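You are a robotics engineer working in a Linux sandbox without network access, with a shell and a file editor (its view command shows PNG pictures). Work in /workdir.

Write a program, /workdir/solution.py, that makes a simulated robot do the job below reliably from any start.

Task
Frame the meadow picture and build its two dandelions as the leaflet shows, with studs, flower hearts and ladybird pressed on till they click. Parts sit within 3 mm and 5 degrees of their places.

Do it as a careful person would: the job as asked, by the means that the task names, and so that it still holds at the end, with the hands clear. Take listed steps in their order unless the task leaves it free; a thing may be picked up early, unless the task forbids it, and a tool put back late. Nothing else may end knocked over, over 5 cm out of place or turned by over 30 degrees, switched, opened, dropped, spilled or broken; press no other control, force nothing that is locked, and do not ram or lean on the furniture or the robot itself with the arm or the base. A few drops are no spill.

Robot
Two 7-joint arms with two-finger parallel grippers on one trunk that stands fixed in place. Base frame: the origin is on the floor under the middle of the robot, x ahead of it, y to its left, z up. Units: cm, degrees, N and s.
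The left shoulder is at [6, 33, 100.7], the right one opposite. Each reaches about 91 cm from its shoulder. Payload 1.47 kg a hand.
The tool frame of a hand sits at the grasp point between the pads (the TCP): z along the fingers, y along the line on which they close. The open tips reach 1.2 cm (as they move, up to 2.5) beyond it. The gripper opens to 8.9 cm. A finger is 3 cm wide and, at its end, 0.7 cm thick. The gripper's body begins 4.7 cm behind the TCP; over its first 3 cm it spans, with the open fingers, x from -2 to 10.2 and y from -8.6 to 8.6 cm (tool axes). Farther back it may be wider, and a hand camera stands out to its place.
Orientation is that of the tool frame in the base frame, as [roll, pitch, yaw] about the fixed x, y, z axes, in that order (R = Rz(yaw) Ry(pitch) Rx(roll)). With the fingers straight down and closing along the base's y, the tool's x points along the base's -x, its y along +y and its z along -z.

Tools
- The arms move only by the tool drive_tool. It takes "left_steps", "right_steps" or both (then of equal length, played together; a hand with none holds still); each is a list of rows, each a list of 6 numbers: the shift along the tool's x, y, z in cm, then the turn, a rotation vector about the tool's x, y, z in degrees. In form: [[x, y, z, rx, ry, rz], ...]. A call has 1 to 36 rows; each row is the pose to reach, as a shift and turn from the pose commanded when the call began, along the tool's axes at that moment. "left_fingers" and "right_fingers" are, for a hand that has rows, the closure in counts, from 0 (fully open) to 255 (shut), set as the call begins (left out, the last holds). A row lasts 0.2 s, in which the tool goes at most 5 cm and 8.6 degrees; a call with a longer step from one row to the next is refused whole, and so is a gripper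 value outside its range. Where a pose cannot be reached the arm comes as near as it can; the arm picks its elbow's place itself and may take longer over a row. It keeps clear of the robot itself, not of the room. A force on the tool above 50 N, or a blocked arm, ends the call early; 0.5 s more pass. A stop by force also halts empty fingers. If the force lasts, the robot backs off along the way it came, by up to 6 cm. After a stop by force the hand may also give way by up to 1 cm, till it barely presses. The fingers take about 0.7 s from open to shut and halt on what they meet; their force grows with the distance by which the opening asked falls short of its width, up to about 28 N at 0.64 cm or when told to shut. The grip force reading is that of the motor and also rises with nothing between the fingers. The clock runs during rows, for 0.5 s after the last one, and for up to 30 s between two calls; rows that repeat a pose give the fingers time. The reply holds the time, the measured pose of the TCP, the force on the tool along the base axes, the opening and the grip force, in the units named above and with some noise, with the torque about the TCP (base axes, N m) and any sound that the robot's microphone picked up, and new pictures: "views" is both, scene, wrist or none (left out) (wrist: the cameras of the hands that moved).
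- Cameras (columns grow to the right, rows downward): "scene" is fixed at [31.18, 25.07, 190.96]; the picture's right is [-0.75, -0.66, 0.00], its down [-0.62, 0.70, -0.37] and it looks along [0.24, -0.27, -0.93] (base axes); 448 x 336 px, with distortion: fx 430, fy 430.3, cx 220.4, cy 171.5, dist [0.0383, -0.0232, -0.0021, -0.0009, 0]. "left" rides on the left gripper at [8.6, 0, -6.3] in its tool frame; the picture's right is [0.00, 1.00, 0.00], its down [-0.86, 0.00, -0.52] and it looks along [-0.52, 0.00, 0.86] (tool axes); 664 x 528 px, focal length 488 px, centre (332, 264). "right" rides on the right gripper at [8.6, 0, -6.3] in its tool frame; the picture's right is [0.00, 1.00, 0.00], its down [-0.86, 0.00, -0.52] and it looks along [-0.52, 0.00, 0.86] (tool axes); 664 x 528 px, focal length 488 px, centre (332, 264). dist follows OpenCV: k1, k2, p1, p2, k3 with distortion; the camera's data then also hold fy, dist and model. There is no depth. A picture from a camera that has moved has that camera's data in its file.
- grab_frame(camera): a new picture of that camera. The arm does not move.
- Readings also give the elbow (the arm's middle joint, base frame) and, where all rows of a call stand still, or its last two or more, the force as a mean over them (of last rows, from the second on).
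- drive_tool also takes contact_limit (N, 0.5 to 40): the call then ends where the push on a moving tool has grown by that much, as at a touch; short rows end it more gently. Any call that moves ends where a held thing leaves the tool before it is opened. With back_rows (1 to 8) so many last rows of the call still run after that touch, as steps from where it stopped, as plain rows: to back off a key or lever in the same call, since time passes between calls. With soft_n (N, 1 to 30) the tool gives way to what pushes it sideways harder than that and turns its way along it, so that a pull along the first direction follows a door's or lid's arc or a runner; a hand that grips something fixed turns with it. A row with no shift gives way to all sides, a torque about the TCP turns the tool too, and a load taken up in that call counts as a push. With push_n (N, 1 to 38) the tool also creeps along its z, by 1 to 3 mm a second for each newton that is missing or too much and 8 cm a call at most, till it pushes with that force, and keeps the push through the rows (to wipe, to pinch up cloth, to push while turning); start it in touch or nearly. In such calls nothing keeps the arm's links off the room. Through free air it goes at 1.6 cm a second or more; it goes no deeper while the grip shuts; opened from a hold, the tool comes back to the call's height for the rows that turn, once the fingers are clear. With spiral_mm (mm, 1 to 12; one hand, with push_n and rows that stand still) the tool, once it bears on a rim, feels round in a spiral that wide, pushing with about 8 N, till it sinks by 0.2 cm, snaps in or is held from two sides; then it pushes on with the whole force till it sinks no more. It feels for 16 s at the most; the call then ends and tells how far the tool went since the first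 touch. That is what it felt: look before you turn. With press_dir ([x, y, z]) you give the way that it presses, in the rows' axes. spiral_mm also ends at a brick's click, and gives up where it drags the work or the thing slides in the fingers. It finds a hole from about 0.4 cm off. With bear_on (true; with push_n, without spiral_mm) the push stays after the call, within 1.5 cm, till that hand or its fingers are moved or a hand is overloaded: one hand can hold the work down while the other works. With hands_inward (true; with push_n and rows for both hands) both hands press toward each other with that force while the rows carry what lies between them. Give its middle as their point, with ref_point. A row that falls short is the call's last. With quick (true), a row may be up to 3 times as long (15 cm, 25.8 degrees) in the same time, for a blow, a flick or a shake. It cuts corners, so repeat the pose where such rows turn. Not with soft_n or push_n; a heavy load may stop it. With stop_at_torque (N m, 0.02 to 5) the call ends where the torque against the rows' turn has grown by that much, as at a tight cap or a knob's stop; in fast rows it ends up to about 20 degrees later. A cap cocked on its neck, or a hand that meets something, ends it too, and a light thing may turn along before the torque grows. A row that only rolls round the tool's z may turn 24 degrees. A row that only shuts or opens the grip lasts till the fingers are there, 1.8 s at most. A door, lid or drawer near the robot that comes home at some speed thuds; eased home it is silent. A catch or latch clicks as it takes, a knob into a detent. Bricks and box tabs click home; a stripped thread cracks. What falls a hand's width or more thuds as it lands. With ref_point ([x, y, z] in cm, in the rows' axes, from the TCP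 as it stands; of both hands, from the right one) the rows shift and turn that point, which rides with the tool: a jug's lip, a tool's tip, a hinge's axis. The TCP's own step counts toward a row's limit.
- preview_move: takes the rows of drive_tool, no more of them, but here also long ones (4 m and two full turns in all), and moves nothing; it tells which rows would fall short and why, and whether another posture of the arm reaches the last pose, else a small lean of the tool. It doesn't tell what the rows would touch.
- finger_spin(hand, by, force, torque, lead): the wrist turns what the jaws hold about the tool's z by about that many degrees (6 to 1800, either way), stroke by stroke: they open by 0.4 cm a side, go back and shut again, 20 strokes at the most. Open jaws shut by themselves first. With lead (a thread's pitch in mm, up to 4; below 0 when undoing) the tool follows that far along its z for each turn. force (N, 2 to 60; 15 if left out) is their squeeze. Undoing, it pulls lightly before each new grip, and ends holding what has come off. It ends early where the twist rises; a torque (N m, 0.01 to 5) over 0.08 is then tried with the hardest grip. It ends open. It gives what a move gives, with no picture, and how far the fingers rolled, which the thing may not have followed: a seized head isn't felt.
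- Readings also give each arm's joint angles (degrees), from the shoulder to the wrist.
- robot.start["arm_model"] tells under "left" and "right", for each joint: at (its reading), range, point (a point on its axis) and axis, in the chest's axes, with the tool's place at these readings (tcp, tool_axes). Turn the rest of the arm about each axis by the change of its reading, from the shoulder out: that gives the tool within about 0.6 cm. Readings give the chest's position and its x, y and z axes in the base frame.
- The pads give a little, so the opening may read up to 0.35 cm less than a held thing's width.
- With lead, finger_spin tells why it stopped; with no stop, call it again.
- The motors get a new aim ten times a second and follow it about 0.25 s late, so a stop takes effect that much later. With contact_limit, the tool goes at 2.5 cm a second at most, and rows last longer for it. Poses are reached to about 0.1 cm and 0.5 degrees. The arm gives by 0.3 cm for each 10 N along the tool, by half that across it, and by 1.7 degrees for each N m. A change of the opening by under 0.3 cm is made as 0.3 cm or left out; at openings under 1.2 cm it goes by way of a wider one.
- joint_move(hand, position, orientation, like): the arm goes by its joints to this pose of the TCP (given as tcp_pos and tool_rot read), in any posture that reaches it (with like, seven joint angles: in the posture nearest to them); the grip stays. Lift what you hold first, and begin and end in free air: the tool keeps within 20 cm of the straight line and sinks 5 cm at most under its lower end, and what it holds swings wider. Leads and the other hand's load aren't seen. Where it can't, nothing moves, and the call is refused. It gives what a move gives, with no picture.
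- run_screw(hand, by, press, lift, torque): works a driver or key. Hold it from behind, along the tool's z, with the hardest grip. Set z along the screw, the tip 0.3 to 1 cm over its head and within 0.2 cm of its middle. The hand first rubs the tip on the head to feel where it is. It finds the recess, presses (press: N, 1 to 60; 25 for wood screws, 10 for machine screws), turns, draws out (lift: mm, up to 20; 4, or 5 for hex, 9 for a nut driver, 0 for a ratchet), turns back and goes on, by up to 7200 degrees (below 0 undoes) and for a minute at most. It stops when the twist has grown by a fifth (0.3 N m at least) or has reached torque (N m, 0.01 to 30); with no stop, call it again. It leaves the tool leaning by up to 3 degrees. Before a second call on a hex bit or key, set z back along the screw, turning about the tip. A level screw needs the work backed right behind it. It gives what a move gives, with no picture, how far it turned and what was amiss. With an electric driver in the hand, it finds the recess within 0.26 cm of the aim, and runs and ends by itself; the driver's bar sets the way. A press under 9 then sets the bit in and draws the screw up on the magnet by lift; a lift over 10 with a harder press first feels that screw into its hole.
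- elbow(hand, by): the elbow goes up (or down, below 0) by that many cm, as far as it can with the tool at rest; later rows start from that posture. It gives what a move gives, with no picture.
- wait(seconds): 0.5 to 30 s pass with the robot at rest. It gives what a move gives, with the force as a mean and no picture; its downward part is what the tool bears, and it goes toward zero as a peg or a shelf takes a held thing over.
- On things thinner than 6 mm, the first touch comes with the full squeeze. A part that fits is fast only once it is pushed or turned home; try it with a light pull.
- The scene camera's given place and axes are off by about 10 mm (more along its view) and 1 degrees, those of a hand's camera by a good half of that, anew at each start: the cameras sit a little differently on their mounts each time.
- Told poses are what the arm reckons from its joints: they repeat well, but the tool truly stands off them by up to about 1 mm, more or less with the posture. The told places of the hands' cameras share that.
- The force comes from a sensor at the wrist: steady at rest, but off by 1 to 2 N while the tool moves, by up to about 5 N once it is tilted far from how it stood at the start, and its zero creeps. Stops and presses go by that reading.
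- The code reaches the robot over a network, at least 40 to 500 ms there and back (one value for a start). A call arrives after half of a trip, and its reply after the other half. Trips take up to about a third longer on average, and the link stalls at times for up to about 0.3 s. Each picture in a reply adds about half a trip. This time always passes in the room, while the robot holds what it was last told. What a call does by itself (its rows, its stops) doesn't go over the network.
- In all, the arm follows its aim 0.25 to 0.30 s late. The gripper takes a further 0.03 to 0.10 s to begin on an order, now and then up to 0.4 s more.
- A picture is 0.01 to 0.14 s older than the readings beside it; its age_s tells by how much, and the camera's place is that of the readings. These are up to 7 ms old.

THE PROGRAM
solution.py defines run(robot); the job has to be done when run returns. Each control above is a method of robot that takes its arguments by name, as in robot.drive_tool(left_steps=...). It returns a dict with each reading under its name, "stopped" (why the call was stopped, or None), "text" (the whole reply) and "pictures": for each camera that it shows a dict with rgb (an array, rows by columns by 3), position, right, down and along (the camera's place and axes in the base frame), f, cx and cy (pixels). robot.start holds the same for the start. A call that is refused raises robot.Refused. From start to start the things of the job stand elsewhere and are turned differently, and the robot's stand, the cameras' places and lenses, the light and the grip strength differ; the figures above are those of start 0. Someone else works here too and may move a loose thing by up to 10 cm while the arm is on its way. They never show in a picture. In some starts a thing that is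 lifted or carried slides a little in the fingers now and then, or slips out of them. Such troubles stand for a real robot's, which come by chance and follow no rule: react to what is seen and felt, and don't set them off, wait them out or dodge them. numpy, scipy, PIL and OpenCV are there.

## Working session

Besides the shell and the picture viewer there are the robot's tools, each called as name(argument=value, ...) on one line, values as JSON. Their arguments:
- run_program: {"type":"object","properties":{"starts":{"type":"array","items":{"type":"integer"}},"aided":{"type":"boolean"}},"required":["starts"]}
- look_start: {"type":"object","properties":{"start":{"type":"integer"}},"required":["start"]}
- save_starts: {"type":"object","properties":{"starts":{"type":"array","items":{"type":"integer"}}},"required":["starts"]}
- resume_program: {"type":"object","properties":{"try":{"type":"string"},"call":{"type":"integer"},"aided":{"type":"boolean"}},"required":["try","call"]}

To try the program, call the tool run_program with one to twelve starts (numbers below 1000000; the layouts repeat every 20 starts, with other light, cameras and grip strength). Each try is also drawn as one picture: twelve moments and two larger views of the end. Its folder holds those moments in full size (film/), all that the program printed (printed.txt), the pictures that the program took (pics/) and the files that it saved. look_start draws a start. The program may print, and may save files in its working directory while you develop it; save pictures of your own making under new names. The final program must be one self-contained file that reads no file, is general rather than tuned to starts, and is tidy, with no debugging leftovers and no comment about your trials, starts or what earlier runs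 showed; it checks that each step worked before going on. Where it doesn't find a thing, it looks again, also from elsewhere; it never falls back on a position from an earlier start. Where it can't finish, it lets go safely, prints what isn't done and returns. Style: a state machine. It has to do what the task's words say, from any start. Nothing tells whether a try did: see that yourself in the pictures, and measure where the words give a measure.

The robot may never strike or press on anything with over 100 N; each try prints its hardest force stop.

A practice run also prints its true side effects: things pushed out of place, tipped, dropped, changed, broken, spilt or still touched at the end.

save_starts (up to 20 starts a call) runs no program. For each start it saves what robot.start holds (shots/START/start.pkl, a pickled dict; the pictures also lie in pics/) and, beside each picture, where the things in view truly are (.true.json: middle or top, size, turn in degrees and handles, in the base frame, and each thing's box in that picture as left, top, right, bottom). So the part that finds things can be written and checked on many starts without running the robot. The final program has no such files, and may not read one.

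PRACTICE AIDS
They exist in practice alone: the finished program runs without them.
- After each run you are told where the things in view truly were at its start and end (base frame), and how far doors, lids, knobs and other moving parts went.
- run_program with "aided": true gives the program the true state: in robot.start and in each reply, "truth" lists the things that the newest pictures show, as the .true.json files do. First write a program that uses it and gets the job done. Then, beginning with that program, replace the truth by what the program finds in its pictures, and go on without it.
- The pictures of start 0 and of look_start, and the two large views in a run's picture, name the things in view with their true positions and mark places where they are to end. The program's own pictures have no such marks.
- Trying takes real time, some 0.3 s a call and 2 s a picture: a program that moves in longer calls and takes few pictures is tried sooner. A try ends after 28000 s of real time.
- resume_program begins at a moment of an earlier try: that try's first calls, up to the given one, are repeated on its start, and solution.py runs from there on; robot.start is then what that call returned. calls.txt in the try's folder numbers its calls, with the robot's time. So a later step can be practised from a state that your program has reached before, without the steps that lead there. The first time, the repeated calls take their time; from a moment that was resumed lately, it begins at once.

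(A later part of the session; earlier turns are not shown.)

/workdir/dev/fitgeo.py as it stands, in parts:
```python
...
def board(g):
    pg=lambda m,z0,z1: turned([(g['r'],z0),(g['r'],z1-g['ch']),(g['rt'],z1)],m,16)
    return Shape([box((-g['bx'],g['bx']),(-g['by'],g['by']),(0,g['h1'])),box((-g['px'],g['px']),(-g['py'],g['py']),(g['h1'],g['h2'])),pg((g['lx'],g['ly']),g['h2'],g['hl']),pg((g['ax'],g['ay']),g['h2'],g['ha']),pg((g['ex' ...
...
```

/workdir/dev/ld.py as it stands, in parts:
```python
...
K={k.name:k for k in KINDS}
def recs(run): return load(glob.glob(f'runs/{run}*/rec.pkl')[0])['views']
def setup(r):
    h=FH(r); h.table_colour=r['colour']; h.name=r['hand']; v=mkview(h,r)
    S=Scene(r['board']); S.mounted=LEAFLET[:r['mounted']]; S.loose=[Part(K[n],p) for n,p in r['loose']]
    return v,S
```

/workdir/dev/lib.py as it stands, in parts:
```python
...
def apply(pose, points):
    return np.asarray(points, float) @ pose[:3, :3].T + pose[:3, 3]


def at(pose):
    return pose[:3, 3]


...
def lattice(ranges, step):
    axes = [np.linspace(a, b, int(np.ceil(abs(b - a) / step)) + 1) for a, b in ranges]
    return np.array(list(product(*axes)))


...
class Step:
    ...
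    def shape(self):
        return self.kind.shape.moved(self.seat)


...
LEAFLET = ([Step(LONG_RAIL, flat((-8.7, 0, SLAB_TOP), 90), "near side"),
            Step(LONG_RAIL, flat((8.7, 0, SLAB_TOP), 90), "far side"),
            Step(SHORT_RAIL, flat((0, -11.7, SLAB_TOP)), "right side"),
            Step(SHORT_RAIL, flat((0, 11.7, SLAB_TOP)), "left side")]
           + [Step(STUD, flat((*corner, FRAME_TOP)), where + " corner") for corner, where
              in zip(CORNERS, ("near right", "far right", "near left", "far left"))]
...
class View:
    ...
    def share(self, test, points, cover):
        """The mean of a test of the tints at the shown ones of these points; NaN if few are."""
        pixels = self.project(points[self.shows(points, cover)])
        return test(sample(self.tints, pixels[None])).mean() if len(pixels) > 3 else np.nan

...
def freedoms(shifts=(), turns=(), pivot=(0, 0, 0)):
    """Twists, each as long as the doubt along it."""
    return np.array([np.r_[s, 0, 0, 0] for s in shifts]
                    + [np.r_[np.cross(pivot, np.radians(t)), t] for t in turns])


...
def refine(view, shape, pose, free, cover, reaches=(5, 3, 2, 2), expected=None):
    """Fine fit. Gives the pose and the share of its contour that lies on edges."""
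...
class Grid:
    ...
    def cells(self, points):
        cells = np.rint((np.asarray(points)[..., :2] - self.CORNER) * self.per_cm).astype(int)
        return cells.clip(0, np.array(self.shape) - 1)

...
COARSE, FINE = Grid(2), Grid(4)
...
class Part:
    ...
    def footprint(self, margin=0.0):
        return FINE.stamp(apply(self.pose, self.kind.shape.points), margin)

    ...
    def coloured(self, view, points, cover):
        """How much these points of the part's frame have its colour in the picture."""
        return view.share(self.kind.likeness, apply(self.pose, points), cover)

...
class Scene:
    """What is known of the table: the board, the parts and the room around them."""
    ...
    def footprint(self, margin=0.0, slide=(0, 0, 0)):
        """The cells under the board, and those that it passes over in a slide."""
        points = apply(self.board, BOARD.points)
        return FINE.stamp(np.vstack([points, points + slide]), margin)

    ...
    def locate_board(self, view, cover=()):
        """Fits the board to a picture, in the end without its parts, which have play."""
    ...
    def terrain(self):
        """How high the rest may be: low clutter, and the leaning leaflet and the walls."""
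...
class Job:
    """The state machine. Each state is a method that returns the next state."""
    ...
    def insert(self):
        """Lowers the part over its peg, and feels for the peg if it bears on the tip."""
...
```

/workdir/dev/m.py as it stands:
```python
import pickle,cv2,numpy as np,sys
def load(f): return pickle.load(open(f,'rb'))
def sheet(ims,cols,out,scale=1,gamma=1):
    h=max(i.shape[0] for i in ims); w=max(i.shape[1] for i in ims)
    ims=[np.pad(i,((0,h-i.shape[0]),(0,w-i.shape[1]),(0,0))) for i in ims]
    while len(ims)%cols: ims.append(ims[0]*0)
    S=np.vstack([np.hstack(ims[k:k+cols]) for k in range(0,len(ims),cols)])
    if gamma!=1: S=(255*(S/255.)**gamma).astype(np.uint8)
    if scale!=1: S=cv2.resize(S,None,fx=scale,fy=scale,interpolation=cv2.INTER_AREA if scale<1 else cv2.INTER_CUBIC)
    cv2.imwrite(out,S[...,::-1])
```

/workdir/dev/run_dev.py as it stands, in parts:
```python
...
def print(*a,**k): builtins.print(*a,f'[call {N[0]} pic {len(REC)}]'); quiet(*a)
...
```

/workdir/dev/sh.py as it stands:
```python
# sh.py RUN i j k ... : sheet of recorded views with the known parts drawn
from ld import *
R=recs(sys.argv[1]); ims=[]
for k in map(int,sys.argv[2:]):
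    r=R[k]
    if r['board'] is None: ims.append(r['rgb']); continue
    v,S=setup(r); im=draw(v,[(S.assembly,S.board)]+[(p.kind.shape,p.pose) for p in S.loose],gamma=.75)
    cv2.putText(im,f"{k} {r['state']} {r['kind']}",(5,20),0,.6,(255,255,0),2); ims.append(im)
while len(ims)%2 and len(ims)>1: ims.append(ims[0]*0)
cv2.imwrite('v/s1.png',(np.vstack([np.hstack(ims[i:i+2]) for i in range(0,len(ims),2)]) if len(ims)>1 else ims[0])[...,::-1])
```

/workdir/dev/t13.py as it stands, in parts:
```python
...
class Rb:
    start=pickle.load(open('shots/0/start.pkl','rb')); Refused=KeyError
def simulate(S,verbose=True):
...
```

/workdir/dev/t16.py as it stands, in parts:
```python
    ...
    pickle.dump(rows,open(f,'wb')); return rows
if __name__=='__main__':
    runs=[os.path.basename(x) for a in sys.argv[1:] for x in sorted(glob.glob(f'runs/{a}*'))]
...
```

View /workdir/v/s1.png

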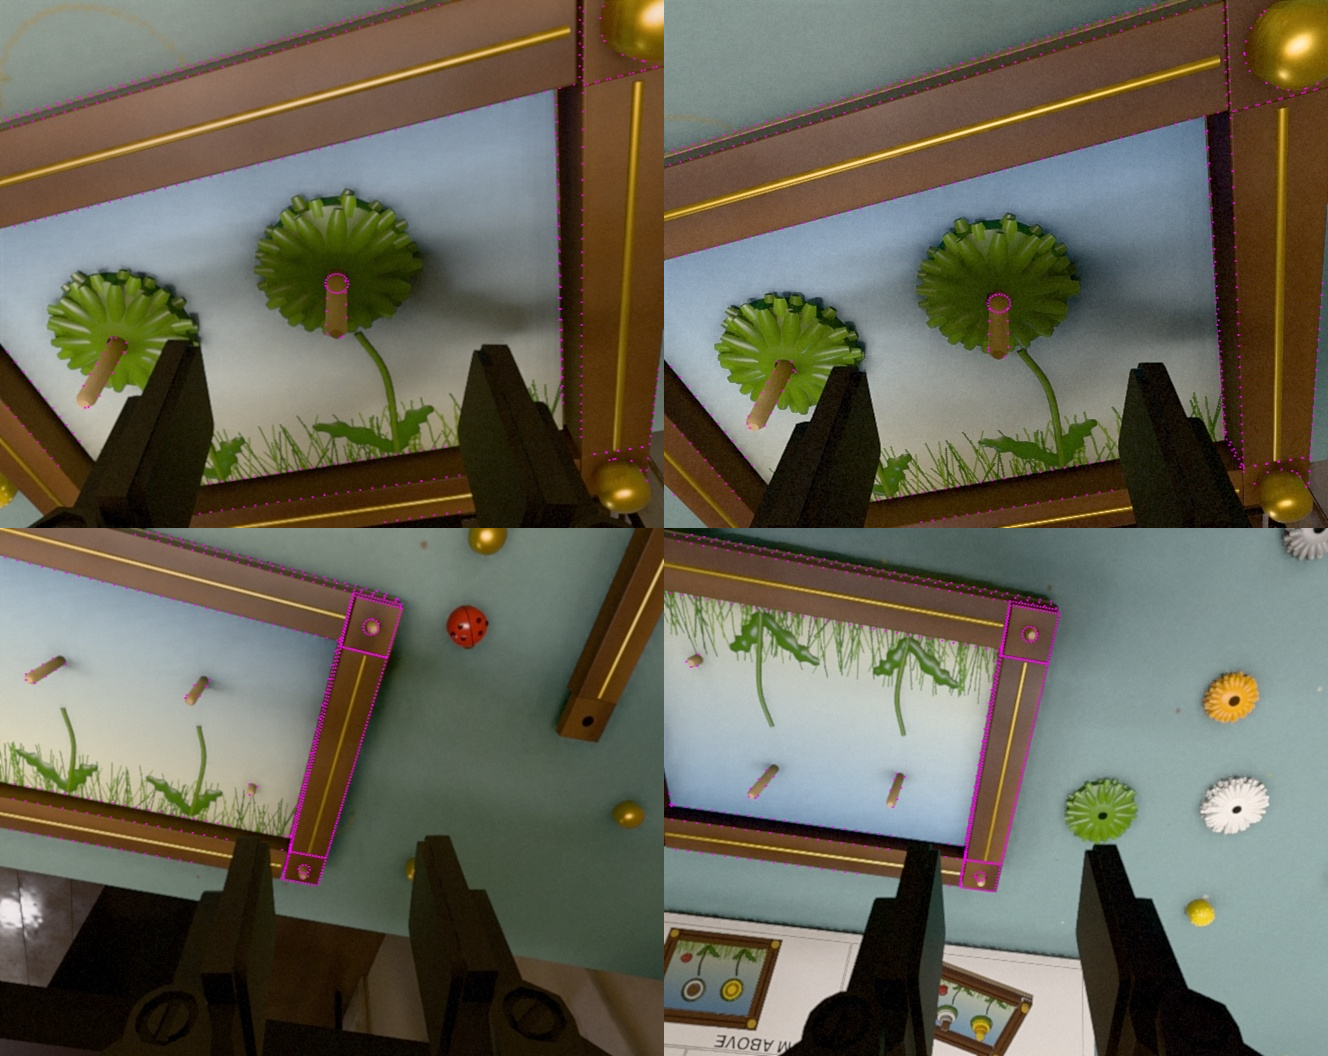

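```bash
cd /workdir; cat > dev/t25.py <<'E'
from ld import *
for run in sorted(glob.glob('runs/023_*/rec.pkl')):
    R=load(run)['views']; out=[]
    for i,r in enumerate(R):
        if r['state'] not in('check','align'): continue
        v,S=setup(r); step=LEAFLET[r['mounted']]; kind=step.kind
        if kind.clicks: continue
        extra=[] if r['grip'] is None else kind.shape.cover(v.tool@r['grip'],.2)
        try: S.locate_board(v,step.shape.cover(S.board,.3)+extra)
        except BoardMoved: out.append(f'{i} moved'); continue
        seat,cover=S.board@step.seat,S.cover(0.03)+extra
        p,s=refine(v,kind.shape,seat,freedoms([X*.05,Y*.05],[Z*.2]),cover,(3,2,2))
        c=Part(kind,seat).coloured(v,kind.skin,cover)
        g=np.nan
        if kind.is_rail:
            h=kind.length/2-3.5
            L=[v.share(lambda t:t[...,2],apply(p,lattice([(-h,h),(y,y),(1.8+(y==0)*.06,)*2],.5)),cover) for y in (0,-.6,.6)]
            g=L[0]-max(L[1:])
        out.append(f"{r['state'][0]}{i} {kind.name[:6]} {s:.2f} c{c:.2f}"+(f' g{g:.2f}' if kind.is_rail else ''))
    print(run[5:16],' | '.join(out))
E
python3 dev/t25.py
```

```text
023_start0/ a22 long r 0.34 c0.05 g0.06 | a37 long r 0.24 c0.12 g0.11 | c40 long r 0.86 c0.80 g-0.07 | a43 long r 0.27 c0.10 g0.09 | c46 long r 0.83 c0.77 g-0.05
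023_start11 a22 long r 0.29 c0.02 g0.04 | c24 long r 0.92 c0.41 g0.42 | a28 long r 0.16 c0.36 g0.08 | c30 long r 0.91 c0.69 g0.70 | a37 short  0.09 c0.47 gnan | c39 short  0.76 c0.64 g0.66 | a40 short  0.07 c0.55 gnan | c42 short  0.75 c0.65 g0.65 | a44 short  0.18 c0.28 gnan | c46 short  0.89 c0.70 g0.60 | a64 calyx 0.27 c0.00 | c65 calyx 1.00 c0.55 | a67 calyx 0.42 c0.00 | c68 calyx 0.97 c0.40 | a69 calyx 0.21 c0.00 | c70 calyx 0.90 c0.42 | a74 yellow 0.40 c0.00 | c75 yellow 1.00 c0.66 | a77 white  0.51 c0.00 | c78 white  1.00 c0.30 | a80 orange 0.71 c0.20 | c81 orange 1.00 c0.60 | a83 grey s 0.50 c0.43 | c84 grey s 1.00 c0.17
023_start12 a22 long r 0.26 c0.05 g0.05 | c24 long r 0.75 c0.81 g0.50 | a28 long r 0.20 c0.25 g0.04 | c30 long r 0.72 c0.77 g0.69 | a32 short  0.21 c0.13 gnan | c34 short  0.94 c0.71 g0.70 | a36 short  0.05 c0.25 gnan | c39 short  0.98 c0.80 g0.65
023_start13 a22 long r 0.39 c0.09 g0.04 | c24 long r 0.87 c0.56 g0.45 | a28 long r 0.36 c0.29 g0.06 | c30 long r 0.90 c0.67 g0.72 | a32 short  0.26 c0.18 gnan | c34 short  0.81 c0.84 g0.66 | a36 short  0.26 c0.27 gnan | c38 short  0.80 c0.69 g0.58 | a39 short  0.22 c0.27 gnan | c41 short  0.78 c0.68 g0.57 | a61 calyx 0.35 c0.00 | c62 calyx 1.00 c0.45 | a64 calyx 0.41 c0.00 | c65 calyx 0.89 c0.46 | a66 calyx 0.42 c0.00 | c67 calyx 0.89 c0.46 | a71 yellow 0.42 c0.00 | c72 yellow 1.00 c0.62 | a74 white  0.53 c0.00 | c75 white  1.00 c0.25 | a77 orange 0.52 c0.15 | c78 orange 1.00 c0.30 | a80 grey s 0.66 c0.52 | c81 grey s 0.97 c0.05
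023_start14 a22 long r 0.26 c0.09 g0.07 | c24 long r 0.90 c0.83 g0.40 | a32 long r 0.24 c0.18 g-0.01 | c34 long r 0.93 c0.67 g0.59 | a36 short  0.22 c0.44 gnan | c38 short  0.83 c0.89 g0.60 | a40 short  0.24 c0.22 gnan | c42 short  0.87 c0.74 g0.50 | a62 calyx 0.38 c0.00 | c63 calyx 1.00 c0.52 | a65 calyx 0.46 c0.00 | c66 calyx 1.00 c0.47 | a68 yellow 0.71 c0.00 | c69 yellow 0.97 c0.54 | a71 white  0.43 c0.00 | c72 white  1.00 c0.34 | a76 orange 0.47 c0.14 | c77 orange 0.84 c0.23 | a79 grey s 0.20 c0.52 | c80 grey s 0.45 c0.03
023_start15 a22 long r 0.39 c0.03 g0.18 | c24 long r 0.78 c0.56 g0.43 | a30 long r 0.25 c0.31 g0.02 | c32 long r 0.90 c0.67 g0.75 | a34 short  0.25 c0.54 gnan | c36 short  0.81 c0.84 g0.63 | a38 short  0.32 c0.28 gnan | c40 short  0.75 c0.69 g0.56 | a60 calyx 0.23 c0.00 | c61 calyx 1.00 c0.45 | a65 calyx 0.52 c0.00 | c66 calyx 0.59 c0.52 | a68 yellow 0.47 c0.00 | c69 yellow 1.00 c0.62 | a71 white  0.53 c0.00 | c72 white  1.00 c0.28 | a74 orange 0.62 c0.15 | c75 orange 1.00 c0.32 | a77 grey s 0.28 c0.30 | c78 grey s 1.00 c0.11
023_start2/ a24 long r 0.43 c0.16 g-0.07 | c26 long r 0.97 c0.37 g0.26 | a32 long r 0.22 c0.26 g0.02 | c34 long r 0.81 c0.48 g0.41 | a36 short  0.71 c0.30 g-0.03 | c38 short  0.93 c0.88 g0.50 | a40 short  0.36 c0.23 g-0.00 | c42 short  0.97 c0.62 g0.49 | a60 calyx 0.21 c0.00 | c61 calyx 1.00 c0.39 | a67 calyx 0.18 c0.00 | c68 calyx 0.79 c0.35 | a69 calyx 0.24 c0.00 | c70 calyx 0.96 c0.36 | a72 yellow 0.42 c0.00 | c73 yellow 0.97 c0.45 | a75 white  0.32 c0.00 | c76 white  1.00 c0.66 | a78 orange 0.58 c0.11 | c79 orange 1.00 c0.24 | a81 grey s 0.44 c0.57 | c82 grey s 0.84 c0.01
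023_start7/ a22 long r 0.32 c0.04 g0.01 | c24 long r 0.92 c0.54 g0.31 | a26 long r 0.26 c0.15 g-0.03 | c28 long r 0.91 c0.86 g0.70 | a30 short  0.14 c0.06 gnan | c32 short  0.82 c0.85 g0.62 | a34 short  0.33 c0.29 gnan | c36 short  0.88 c0.83 g0.59 | a56 calyx 0.30 c0.01 | c57 calyx 0.64 c0.59 | a59 calyx 0.61 c0.00 | c60 calyx 0.57 c0.54 | a61 calyx 0.27 c0.00 | c62 calyx 0.86 c0.51 | a64 yellow 0.35 c0.00 | c65 yellow 1.00 c0.67 | a67 white  0.53 c0.00 | c68 white  1.00 c0.31 | a70 orange 0.59 c0.17 | c71 orange 1.00 c0.42 | a73 grey s 0.29 c0.33 | c74 grey s 1.00 c0.30
023_start8/ a22 long r 0.38 c0.06 g0.06 | c24 long r 0.88 c0.63 g0.51 | a26 long r 0.12 c0.12 g-0.04 | c28 long r 0.90 c0.65 g0.75 | a30 short  0.28 c0.40 gnan | c32 short  0.84 c0.82 g0.70 | a34 short  0.35 c0.30 gnan | c36 short  0.87 c0.80 g0.61 | a58 calyx 0.50 c0.00 | c59 calyx 1.00 c0.55 | a61 calyx 0.32 c0.00 | c62 calyx 0.61 c0.61 | a64 yellow 0.49 c0.00 | c65 yellow 1.00 c0.73 | a67 white  0.47 c0.00 | c68 white  0.65 c0.30 | a70 orange 0.49 c0.21 | c71 orange 0.64 c0.47 | a73 grey s 0.35 c0.28 | c74 grey s 0.97 c0.05
023_start9/ a53 long r 0.34 c0.16 g0.38 | c55 long r 0.76 c0.78 g0.41 | a57 long r 0.19 c0.20 g-0.03 | c59 long r 0.89 c0.77 g0.71 | a64 short  0.43 c0.30 gnan | a67 short  0.34 c0.15 gnan
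```

```bash
cd /workdir/runs; for k in 12 15; do echo "== $k"; grep -v "^    " 023_start$k/log.txt | cut -c1-150; done; echo == 8; grep -B6 -A14 "# 255" 023_start8/log.txt | cut -c1-250
```

```text
== 12
FIND_BOARD | call 0 pic 0 t 0 
CALIBRATE | call 5 pic 1 t 15 
PICK long rail [ 47.1 -14.3] left wind 316 lean 0 cost 1.7 spot None | call 68 pic 21 t 188 real 462
SLIDE | call 87 pic 25 t 248 [-3.0, 0.0, 0.0]
PICK long rail [ 41.6 -12.1] right wind 238 lean 0 cost 3.9 spot None | call 97 pic 27 t 281 real 516
PICK short rail [ 60.8 -32. ] right wind 190 lean 0 cost 1.1 spot None | call 122 pic 31 t 343 real 557
PICK short rail [ 68.5 -43.6] right wind 182 lean 0 cost 5.4 spot None | call 139 pic 35 t 390 real 588
PICK stud [ 52.7 -39.1] right wind 187 lean 0 cost 2.0 spot None | call 161 pic 40 t 460 real 636
PICK stud [ 48.5 -49. ] right wind 246 lean 0 cost 4.1 spot None | call 182 pic 44 t 512 real 667
PICK stud [ 37.3 -36.8] right wind 187 lean 0 cost 4.8 spot None | call 204 pic 48 t 563 real 697
PICK stud [ 47.2 -53.4] right wind 296 lean 0 cost 7.1 spot None | call 228 pic 52 t 615 real 725
No way was found to bring a calyx to its seat.
SEARCH | call 254 pic 56 t 671 []
No way was found to bring a calyx to its seat.
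SEARCH | call 254 pic 56 t 671 []
No way was found to bring a calyx to its seat.
GIVE_UP | call 254 pic 56 t 671 
Not done: calyx (left flower), calyx (right flower), yellow wide ring (left flower), white wide ring (right flower), orange small ring (left flower), 
VERDICT FAIL unfinished
END calls 260 pics 56 t 691.0 real 772
== 15
FIND_BOARD | call 0 pic 0 t 0 
CALIBRATE | call 4 pic 1 t 12 
PICK long rail [52.9 -0.8] left wind 128 lean 0 cost 1.6 spot None | call 66 pic 21 t 212 real 479
PICK long rail [46.7  2.2] left wind 128 lean 0 cost 0.1 spot [56. 41.] | call 85 pic 25 t 256 real 510
RELAY | call 92 pic 26 t 273 
SLIDE | call 101 pic 27 t 293 [-7.5, 0.0, 0.0]
PICK long rail [56. 41.] left wind 172 lean 0 cost 5.6 spot None | call 113 pic 29 t 320 real 545
PICK short rail [ 66.3 -17.2] right wind 170 lean 0 cost 1.6 spot None | call 133 pic 33 t 365 real 574
PICK short rail [ 70.3 -31.4] right wind 307 lean 0 cost 5.9 spot None | call 155 pic 37 t 411 real 605
PICK stud [ 54.3 -22.1] right wind 182 lean 0 cost 1.8 spot None | call 174 pic 41 t 452 real 628
SLIDE | call 195 pic 45 t 499 [-6.0, -6.0, 0.0]
PICK stud [ 58.1 -27.9] right wind 174 lean 0 cost 1.9 spot None | call 206 pic 47 t 524 real 671
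PICK stud [ 54.  -31.4] right wind 178 lean 0 cost 5.1 spot None | call 226 pic 51 t 566 real 695
PICK stud [ 44.  -36.1] right wind 185 lean 0 cost 6.3 spot None | call 249 pic 55 t 613 real 721
PICK calyx [48.9 32.6] left wind 181 lean 0 cost 4.1 spot None | call 273 pic 59 t 665 real 745
PICK calyx [86.8 30.9] left wind 152 lean 30 cost 2.4 spot [74. 33.] | call 295 pic 62 t 712 real 767
RELAY | call 304 pic 63 t 732 
PICK calyx [74. 33.] left wind 180 lean 0 cost 5.3 spot None | call 311 pic 64 t 751 real 784
PICK yellow wide ring [67.1 30.1] left wind 183 lean 0 cost 3.8 spot None | call 327 pic 67 t 790 real 806
PICK white wide ring [69.3 20.9] left wind 161 lean 0 cost 3.8 spot None | call 344 pic 70 t 832 real 825
PICK orange small ring [56.7 23.2] left wind 176 lean 0 cost 2.7 spot None | call 360 pic 73 t 866 real 845
PICK grey small ring [43.7 24.8] left wind 177 lean 0 cost 4.2 spot None | call 376 pic 76 t 902 real 864
PICK yellow heart [55.5 36.1] left wind 176 lean 0 cost 4.6 spot None | call 393 pic 79 t 939 real 882
PICK brown heart [41.4 11.6] left wind 181 lean 0 cost 3.0 spot None | call 416 pic 83 t 988 real 910
No way was found to bring a brown heart to its seat.
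SEARCH | call 420 pic 84 t 995 []
No way was found to bring a brown heart to its seat.
SEARCH | call 420 pic 84 t 995 []
No way was found to bring a brown heart to its seat.
GIVE_UP | call 420 pic 84 t 995 
Not done: brown heart (right flower), ladybird (meadow)
VERDICT FAIL unfinished
END calls 425 pics 84 t 1005.9 real 918
== 8
    grip 0.95 [0.14, 0.0, -0.16] [0.0, -0.43, -0.0]
    insert [0.37] 0.85 False
    board 0.83 [0.04, -0.02, -0.04] 0.16 bare 0.99 [-0.08, -0.03, 0.0] -0.08
    check stud (far left corner) 1.0 0.16 0.0
    press 20.0 True [0.07, 0.09, 0.05]
PICK calyx [77.9 34.8] left wind 179 lean 7 cost 5.5 spot None | call 241 pic 55 t 540 real 701
    # 255 drive_tool stopped in row 1 (left hand): the force on the tool passed its limit at 50 N (the readings are from after the stop); the commanded pose is now the measured one []
PICK: stopped in row 1 (left hand): the force on the tool passed its limit at 50 N (the readings are from after the stop); the commanded pose is now the measured one
RECOVER | call 255 pic 56 t 564 
PICK calyx [78.  34.9] left wind 209 lean 7 cost 5.4 spot None | call 257 pic 56 t 567 real 714
PICK: the calyx is not where it was
RECOVER | call 260 pic 57 t 572 
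PICK calyx [40.6 42.6] left wind 150 lean 0 cost 5.4 spot None | call 262 pic 57 t 576 real 720
    width 5.4
    grip 1.0 [0.03, -0.03, 0.04] [-0.0, -0.16, -0.0]
    board 0.91 [0.18, 0.19, 0.03] -0.03 bare 0.96 [0.0, -0.0, 0.0] 0.13
    pegs 1.0 [0.01, 0.02, 0.0]
    touch [0.03, -0.03, -0.04]
    insert [-0.04] 3.55 False
    board 0.89 [0.01, 0.01, 0.03] -0.06 bare 0.99 [-0.01, 0.01, 0.0] -0.04
    check calyx (left flower) 1.0 0.05 0.0
```

```bash
cd /workdir; sed -n 250,258p runs/023_start8/calls.txt; python3 dev/sh.py 023_start8 55 56; cp v/s1.png v/a.png; python3 dev/sh.py 023_start15 83 84; cp v/s1.png v/b.png;  python3 - <<'E'
import cv2,numpy as np
cv2.imwrite('/workdir/v/s1.png',np.vstack([cv2.imread('/workdir/v/a.png'),cv2.imread('/workdir/v/b.png')[:,:1328]]))
E
python3 - <<'E'
import sys; sys.path.insert(0,'/workdir/dev')
from ld import *
d=load('/workdir/runs/023_start8/rec.pkl')
for n,t in d['truth']:
    if n in(55,56): print(n,[(x['name'],x['centre']) for x in (t['things'] if isinstance(t,dict) else t) if 'caly' in x['name']])
E
```

```text
250 554.6 s joint_move
251 556.1 s joint_move
252 557.1 s drive_tool
253 559.5 s drive_tool
254 562.5 s drive_tool
255 563.9 s drive_tool
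256 565.5 s drive_tool
257 567.1 s drive_tool
258 569.3 s drive_tool
55 [('calyx', [40.7, 42.5, 74.4]), ('calyx', [78.0, 34.7, 74.4])]
56 [('calyx', [40.7, 42.5, 74.4]), ('calyx', [81.2, 39.5, 74.4])]Traceback (most recent call last):
  File "/workdir/dev/sh.py", line 5, in <module>
    r=R[k]
      ~^^^
IndexError: list index out of range
```

```bash
cd /workdir; python3 dev/sh.py 023_start8 55 56; cp v/s1.png v/a.png; python3 dev/sh.py 023_start15 82 83; cp v/s1.png v/b.png;  python3 - <<'E'
import cv2,numpy as np
cv2.imwrite('/workdir/v/s1.png',np.vstack([cv2.imread('/workdir/v/a.png'),cv2.imread('/workdir/v/b.png')[:,:1328]]))
E
```

```text
(no output)
```

View /workdir/v/s1.png

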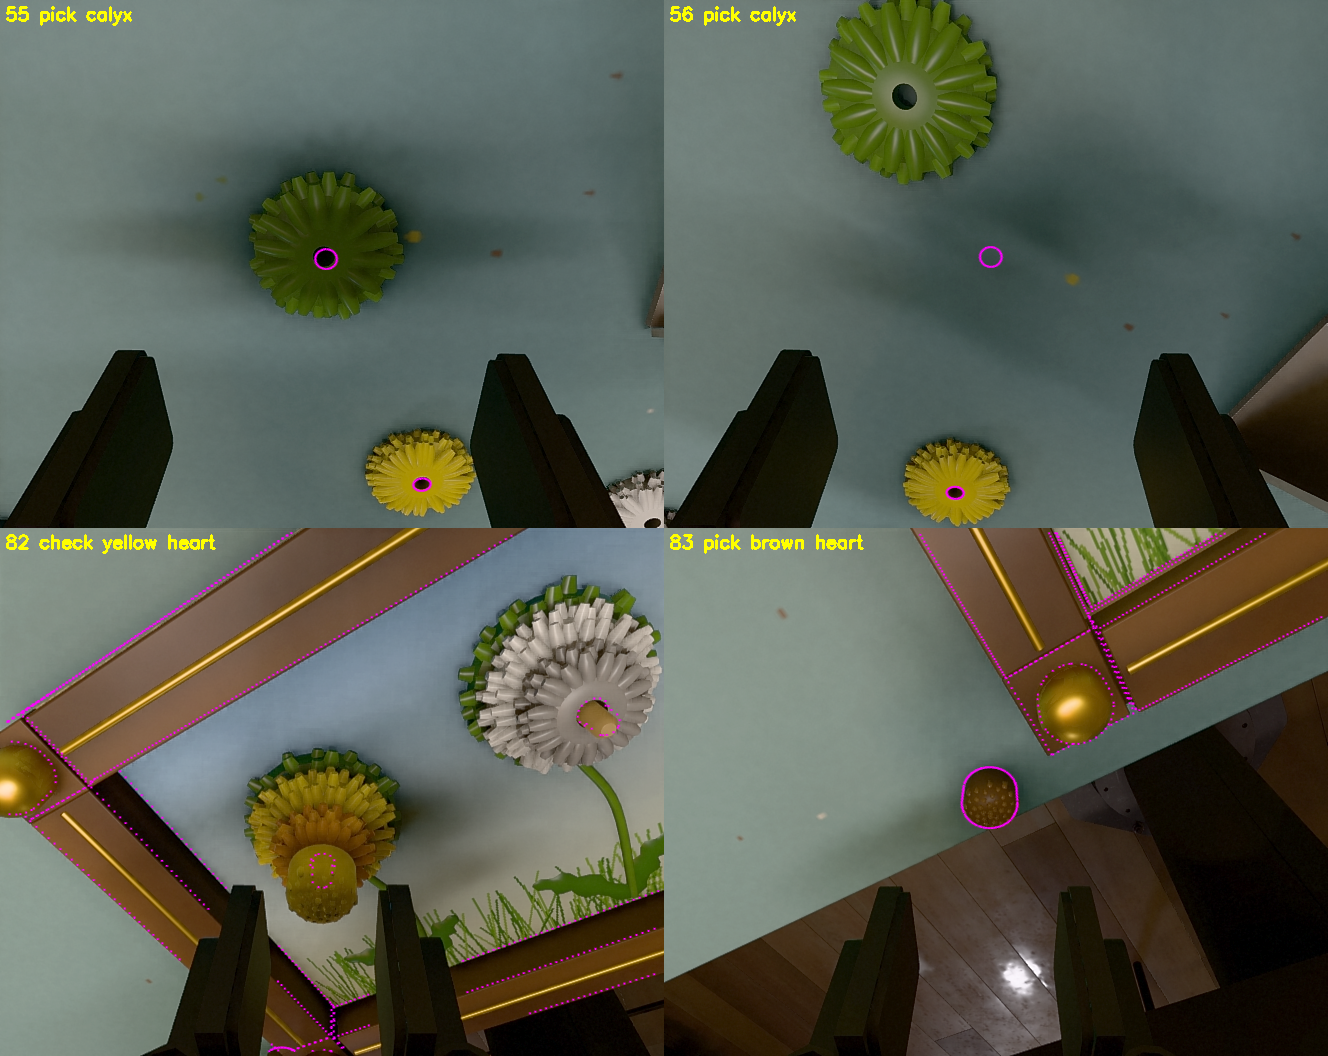

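```bash
cd /workdir; cat > dev/mp.py <<'E'
# mp.py RUN [CALL]: map at a checkpoint
from ld import *
class FR:
    def __init__(s,run):
        s.start=dict(load('shots/0/start.pkl')); s.start.update({k:v for k,v in load(run+'/start.pkl').items() if k!='pictures'})
def ck(run,call=None):
    run=glob.glob(f'runs/{run}')[0]
    f=f'{run}/ck_{call}.pkl' if call else max(glob.glob(run+'/ck_*.pkl'),key=lambda f:int(f.split('_')[-1][:-4]))
    d=load(f); rb=FR(run); job=Job(rb)
    for h,(e,c,a,m,t) in zip(job.hands,d['hands']): h.camera_error,h.table_colour,h.aim,h.mount,h.table,h.doubt=e,c,a,m,t,0; h.pose=a
    job.hand=job.hands[d['hand']]; sc=job.scene=Scene(d['home']); sc.board=d['board']; sc.ground=np.unpackbits(d['ground']).reshape(FINE.shape)>0
    sc.loose=[Part(K[n],p) for n,p in d['loose']]; sc.mounted=LEAFLET[:d['mounted']]
    return job
def picture(sc):
    low,tall=sc.terrain(); im=np.zeros(FINE.shape+(3,),np.uint8)
    im[...,0]=np.clip((tall-sc.table)*9,0,255); im[...,1]=sc.ground*120; im[...,2]=(low>sc.table+1)*160
    im[sc.footprint()]=(200,160,100)
    for p in sc.loose: im[p.footprint()]=255
    im=np.ascontiguousarray(im[::-1,::-1])
    for p in sc.loose: c=np.array(FINE.shape)-FINE.cells(at(p.pose)); cv2.putText(im,p.kind.name[:8],(int(c[1]),int(c[0])),0,.35,(255,255,0))
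    return im[...,::-1]
if __name__=='__main__':
    ims=[picture(ck(*a.split(':')).scene) for a in sys.argv[1:]]
    while len(ims)%2: ims.append(ims[0]*0)
    cv2.imwrite('v/s1.png',np.vstack([np.hstack(ims[i:i+2]) for i in range(0,len(ims),2)]))
E
ls shots | head -30 | tr '\n' ' '; python3 dev/mp.py 023_start12 023_start15 023_start15:416 023_start13
```

```text
0 1 10 11 12 13 14 15 16 17 18 19 2 3 4 5 6 7 8 9 
```

View /workdir/v/s1.png

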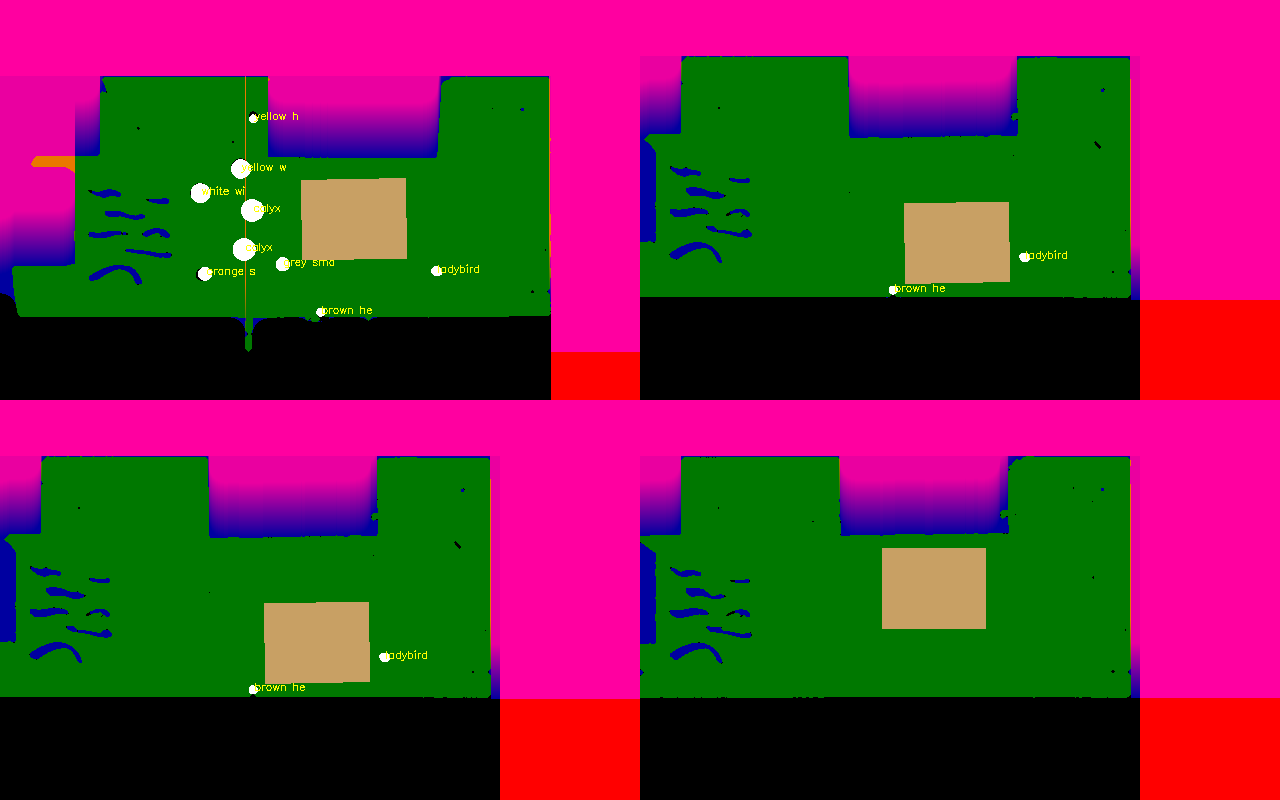

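```bash
cd /workdir; for k in 9 11 14 2; do echo "== $k"; grep -v "^    " runs/023_start$k/log.txt | cut -c1-130 | grep -B2 -A3 "PICK:\|SEARCH" | head -24; done;  python3 dev/sh.py 023_start9 21 22 23 24 50 51
```

```text
== 9
CALIBRATE | call 4 pic 1 t 10 
PICK long rail [45.9  0.8] left wind 135 lean 0 cost 1.9 spot None | call 71 pic 22 t 204 real 482
PICK: the fingers met something at the long rail
RECOVER | call 79 pic 23 t 232 
PICK long rail [45.9  0.9] left wind 306 lean 0 cost 2.0 spot None | call 81 pic 23 t 235 real 498
PICK: the long rail is not where it was
RECOVER | call 84 pic 24 t 244 
SEARCH | call 86 pic 24 t 253 ['long rail']
SEARCH | call 119 pic 32 t 372 ['long rail']
SEARCH | call 175 pic 49 t 541 ['long rail']
PICK long rail [48.4 -5. ] right wind 231 lean 0 cost 1.8 spot None | call 185 pic 52 t 567 real 753
PICK long rail [40.1  2.5] right wind 222 lean 0 cost 4.7 spot None | call 206 pic 56 t 616 real 781
PICK short rail [ 59.5 -22.9] right wind 344 lean 6 cost 2.6 spot None | call 225 pic 60 t 662 real 808
== 11
SLIDE | call 120 pic 31 t 322 [-6.0, 0.0, 0.0]
PICK short rail [ 65.  -32.9] right wind 184 lean 0 cost 2.1 spot None | call 131 pic 33 t 355 real 579
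PICK: the fingers met something at the short rail
RECOVER | call 138 pic 34 t 374 
PICK short rail [ 65.1 -32.8] right wind 184 lean 0 cost 2.8 spot None | call 140 pic 34 t 378 real 593
PICK: the short rail is not where it was
RECOVER | call 143 pic 35 t 386 
SEARCH | call 145 pic 35 t 391 ['short rail']
PICK short rail [ 66.1 -47.7] right wind 264 lean 0 cost 3.9 spot None | call 149 pic 36 t 402 real 616
RETAKE | call 169 pic 40 t 458 
PICK short rail [ 71.2 -34.5] right wind 185 lean 0 cost 5.4 spot None | call 183 pic 43 t 489 real 663
== 14
PICK long rail [48.4 -0.7] left wind 305 lean 0 cost 1.6 spot None | call 65 pic 21 t 200 real 482
PICK long rail [42.4  3.6] right wind 220 lean 0 cost 4.7 spot None | call 83 pic 25 t 261 real 521
PICK: the long rail is not where it was
RECOVER | call 93 pic 26 t 289 
SEARCH | call 95 pic 26 t 296 ['long rail']
PICK long rail [44.6 10.6] right wind 44 lean 0 cost 4.6 spot None | call 117 pic 31 t 368 real 596
PICK short rail [ 61.4 -16.1] right wind 159 lean 0 cost 1.0 spot None | call 141 pic 35 t 440 real 634
PICK short rail [ 60.4 -28. ] right wind 179 lean 0 cost 5.5 spot None | call 158 pic 39 t 491 real 668
== 2
```

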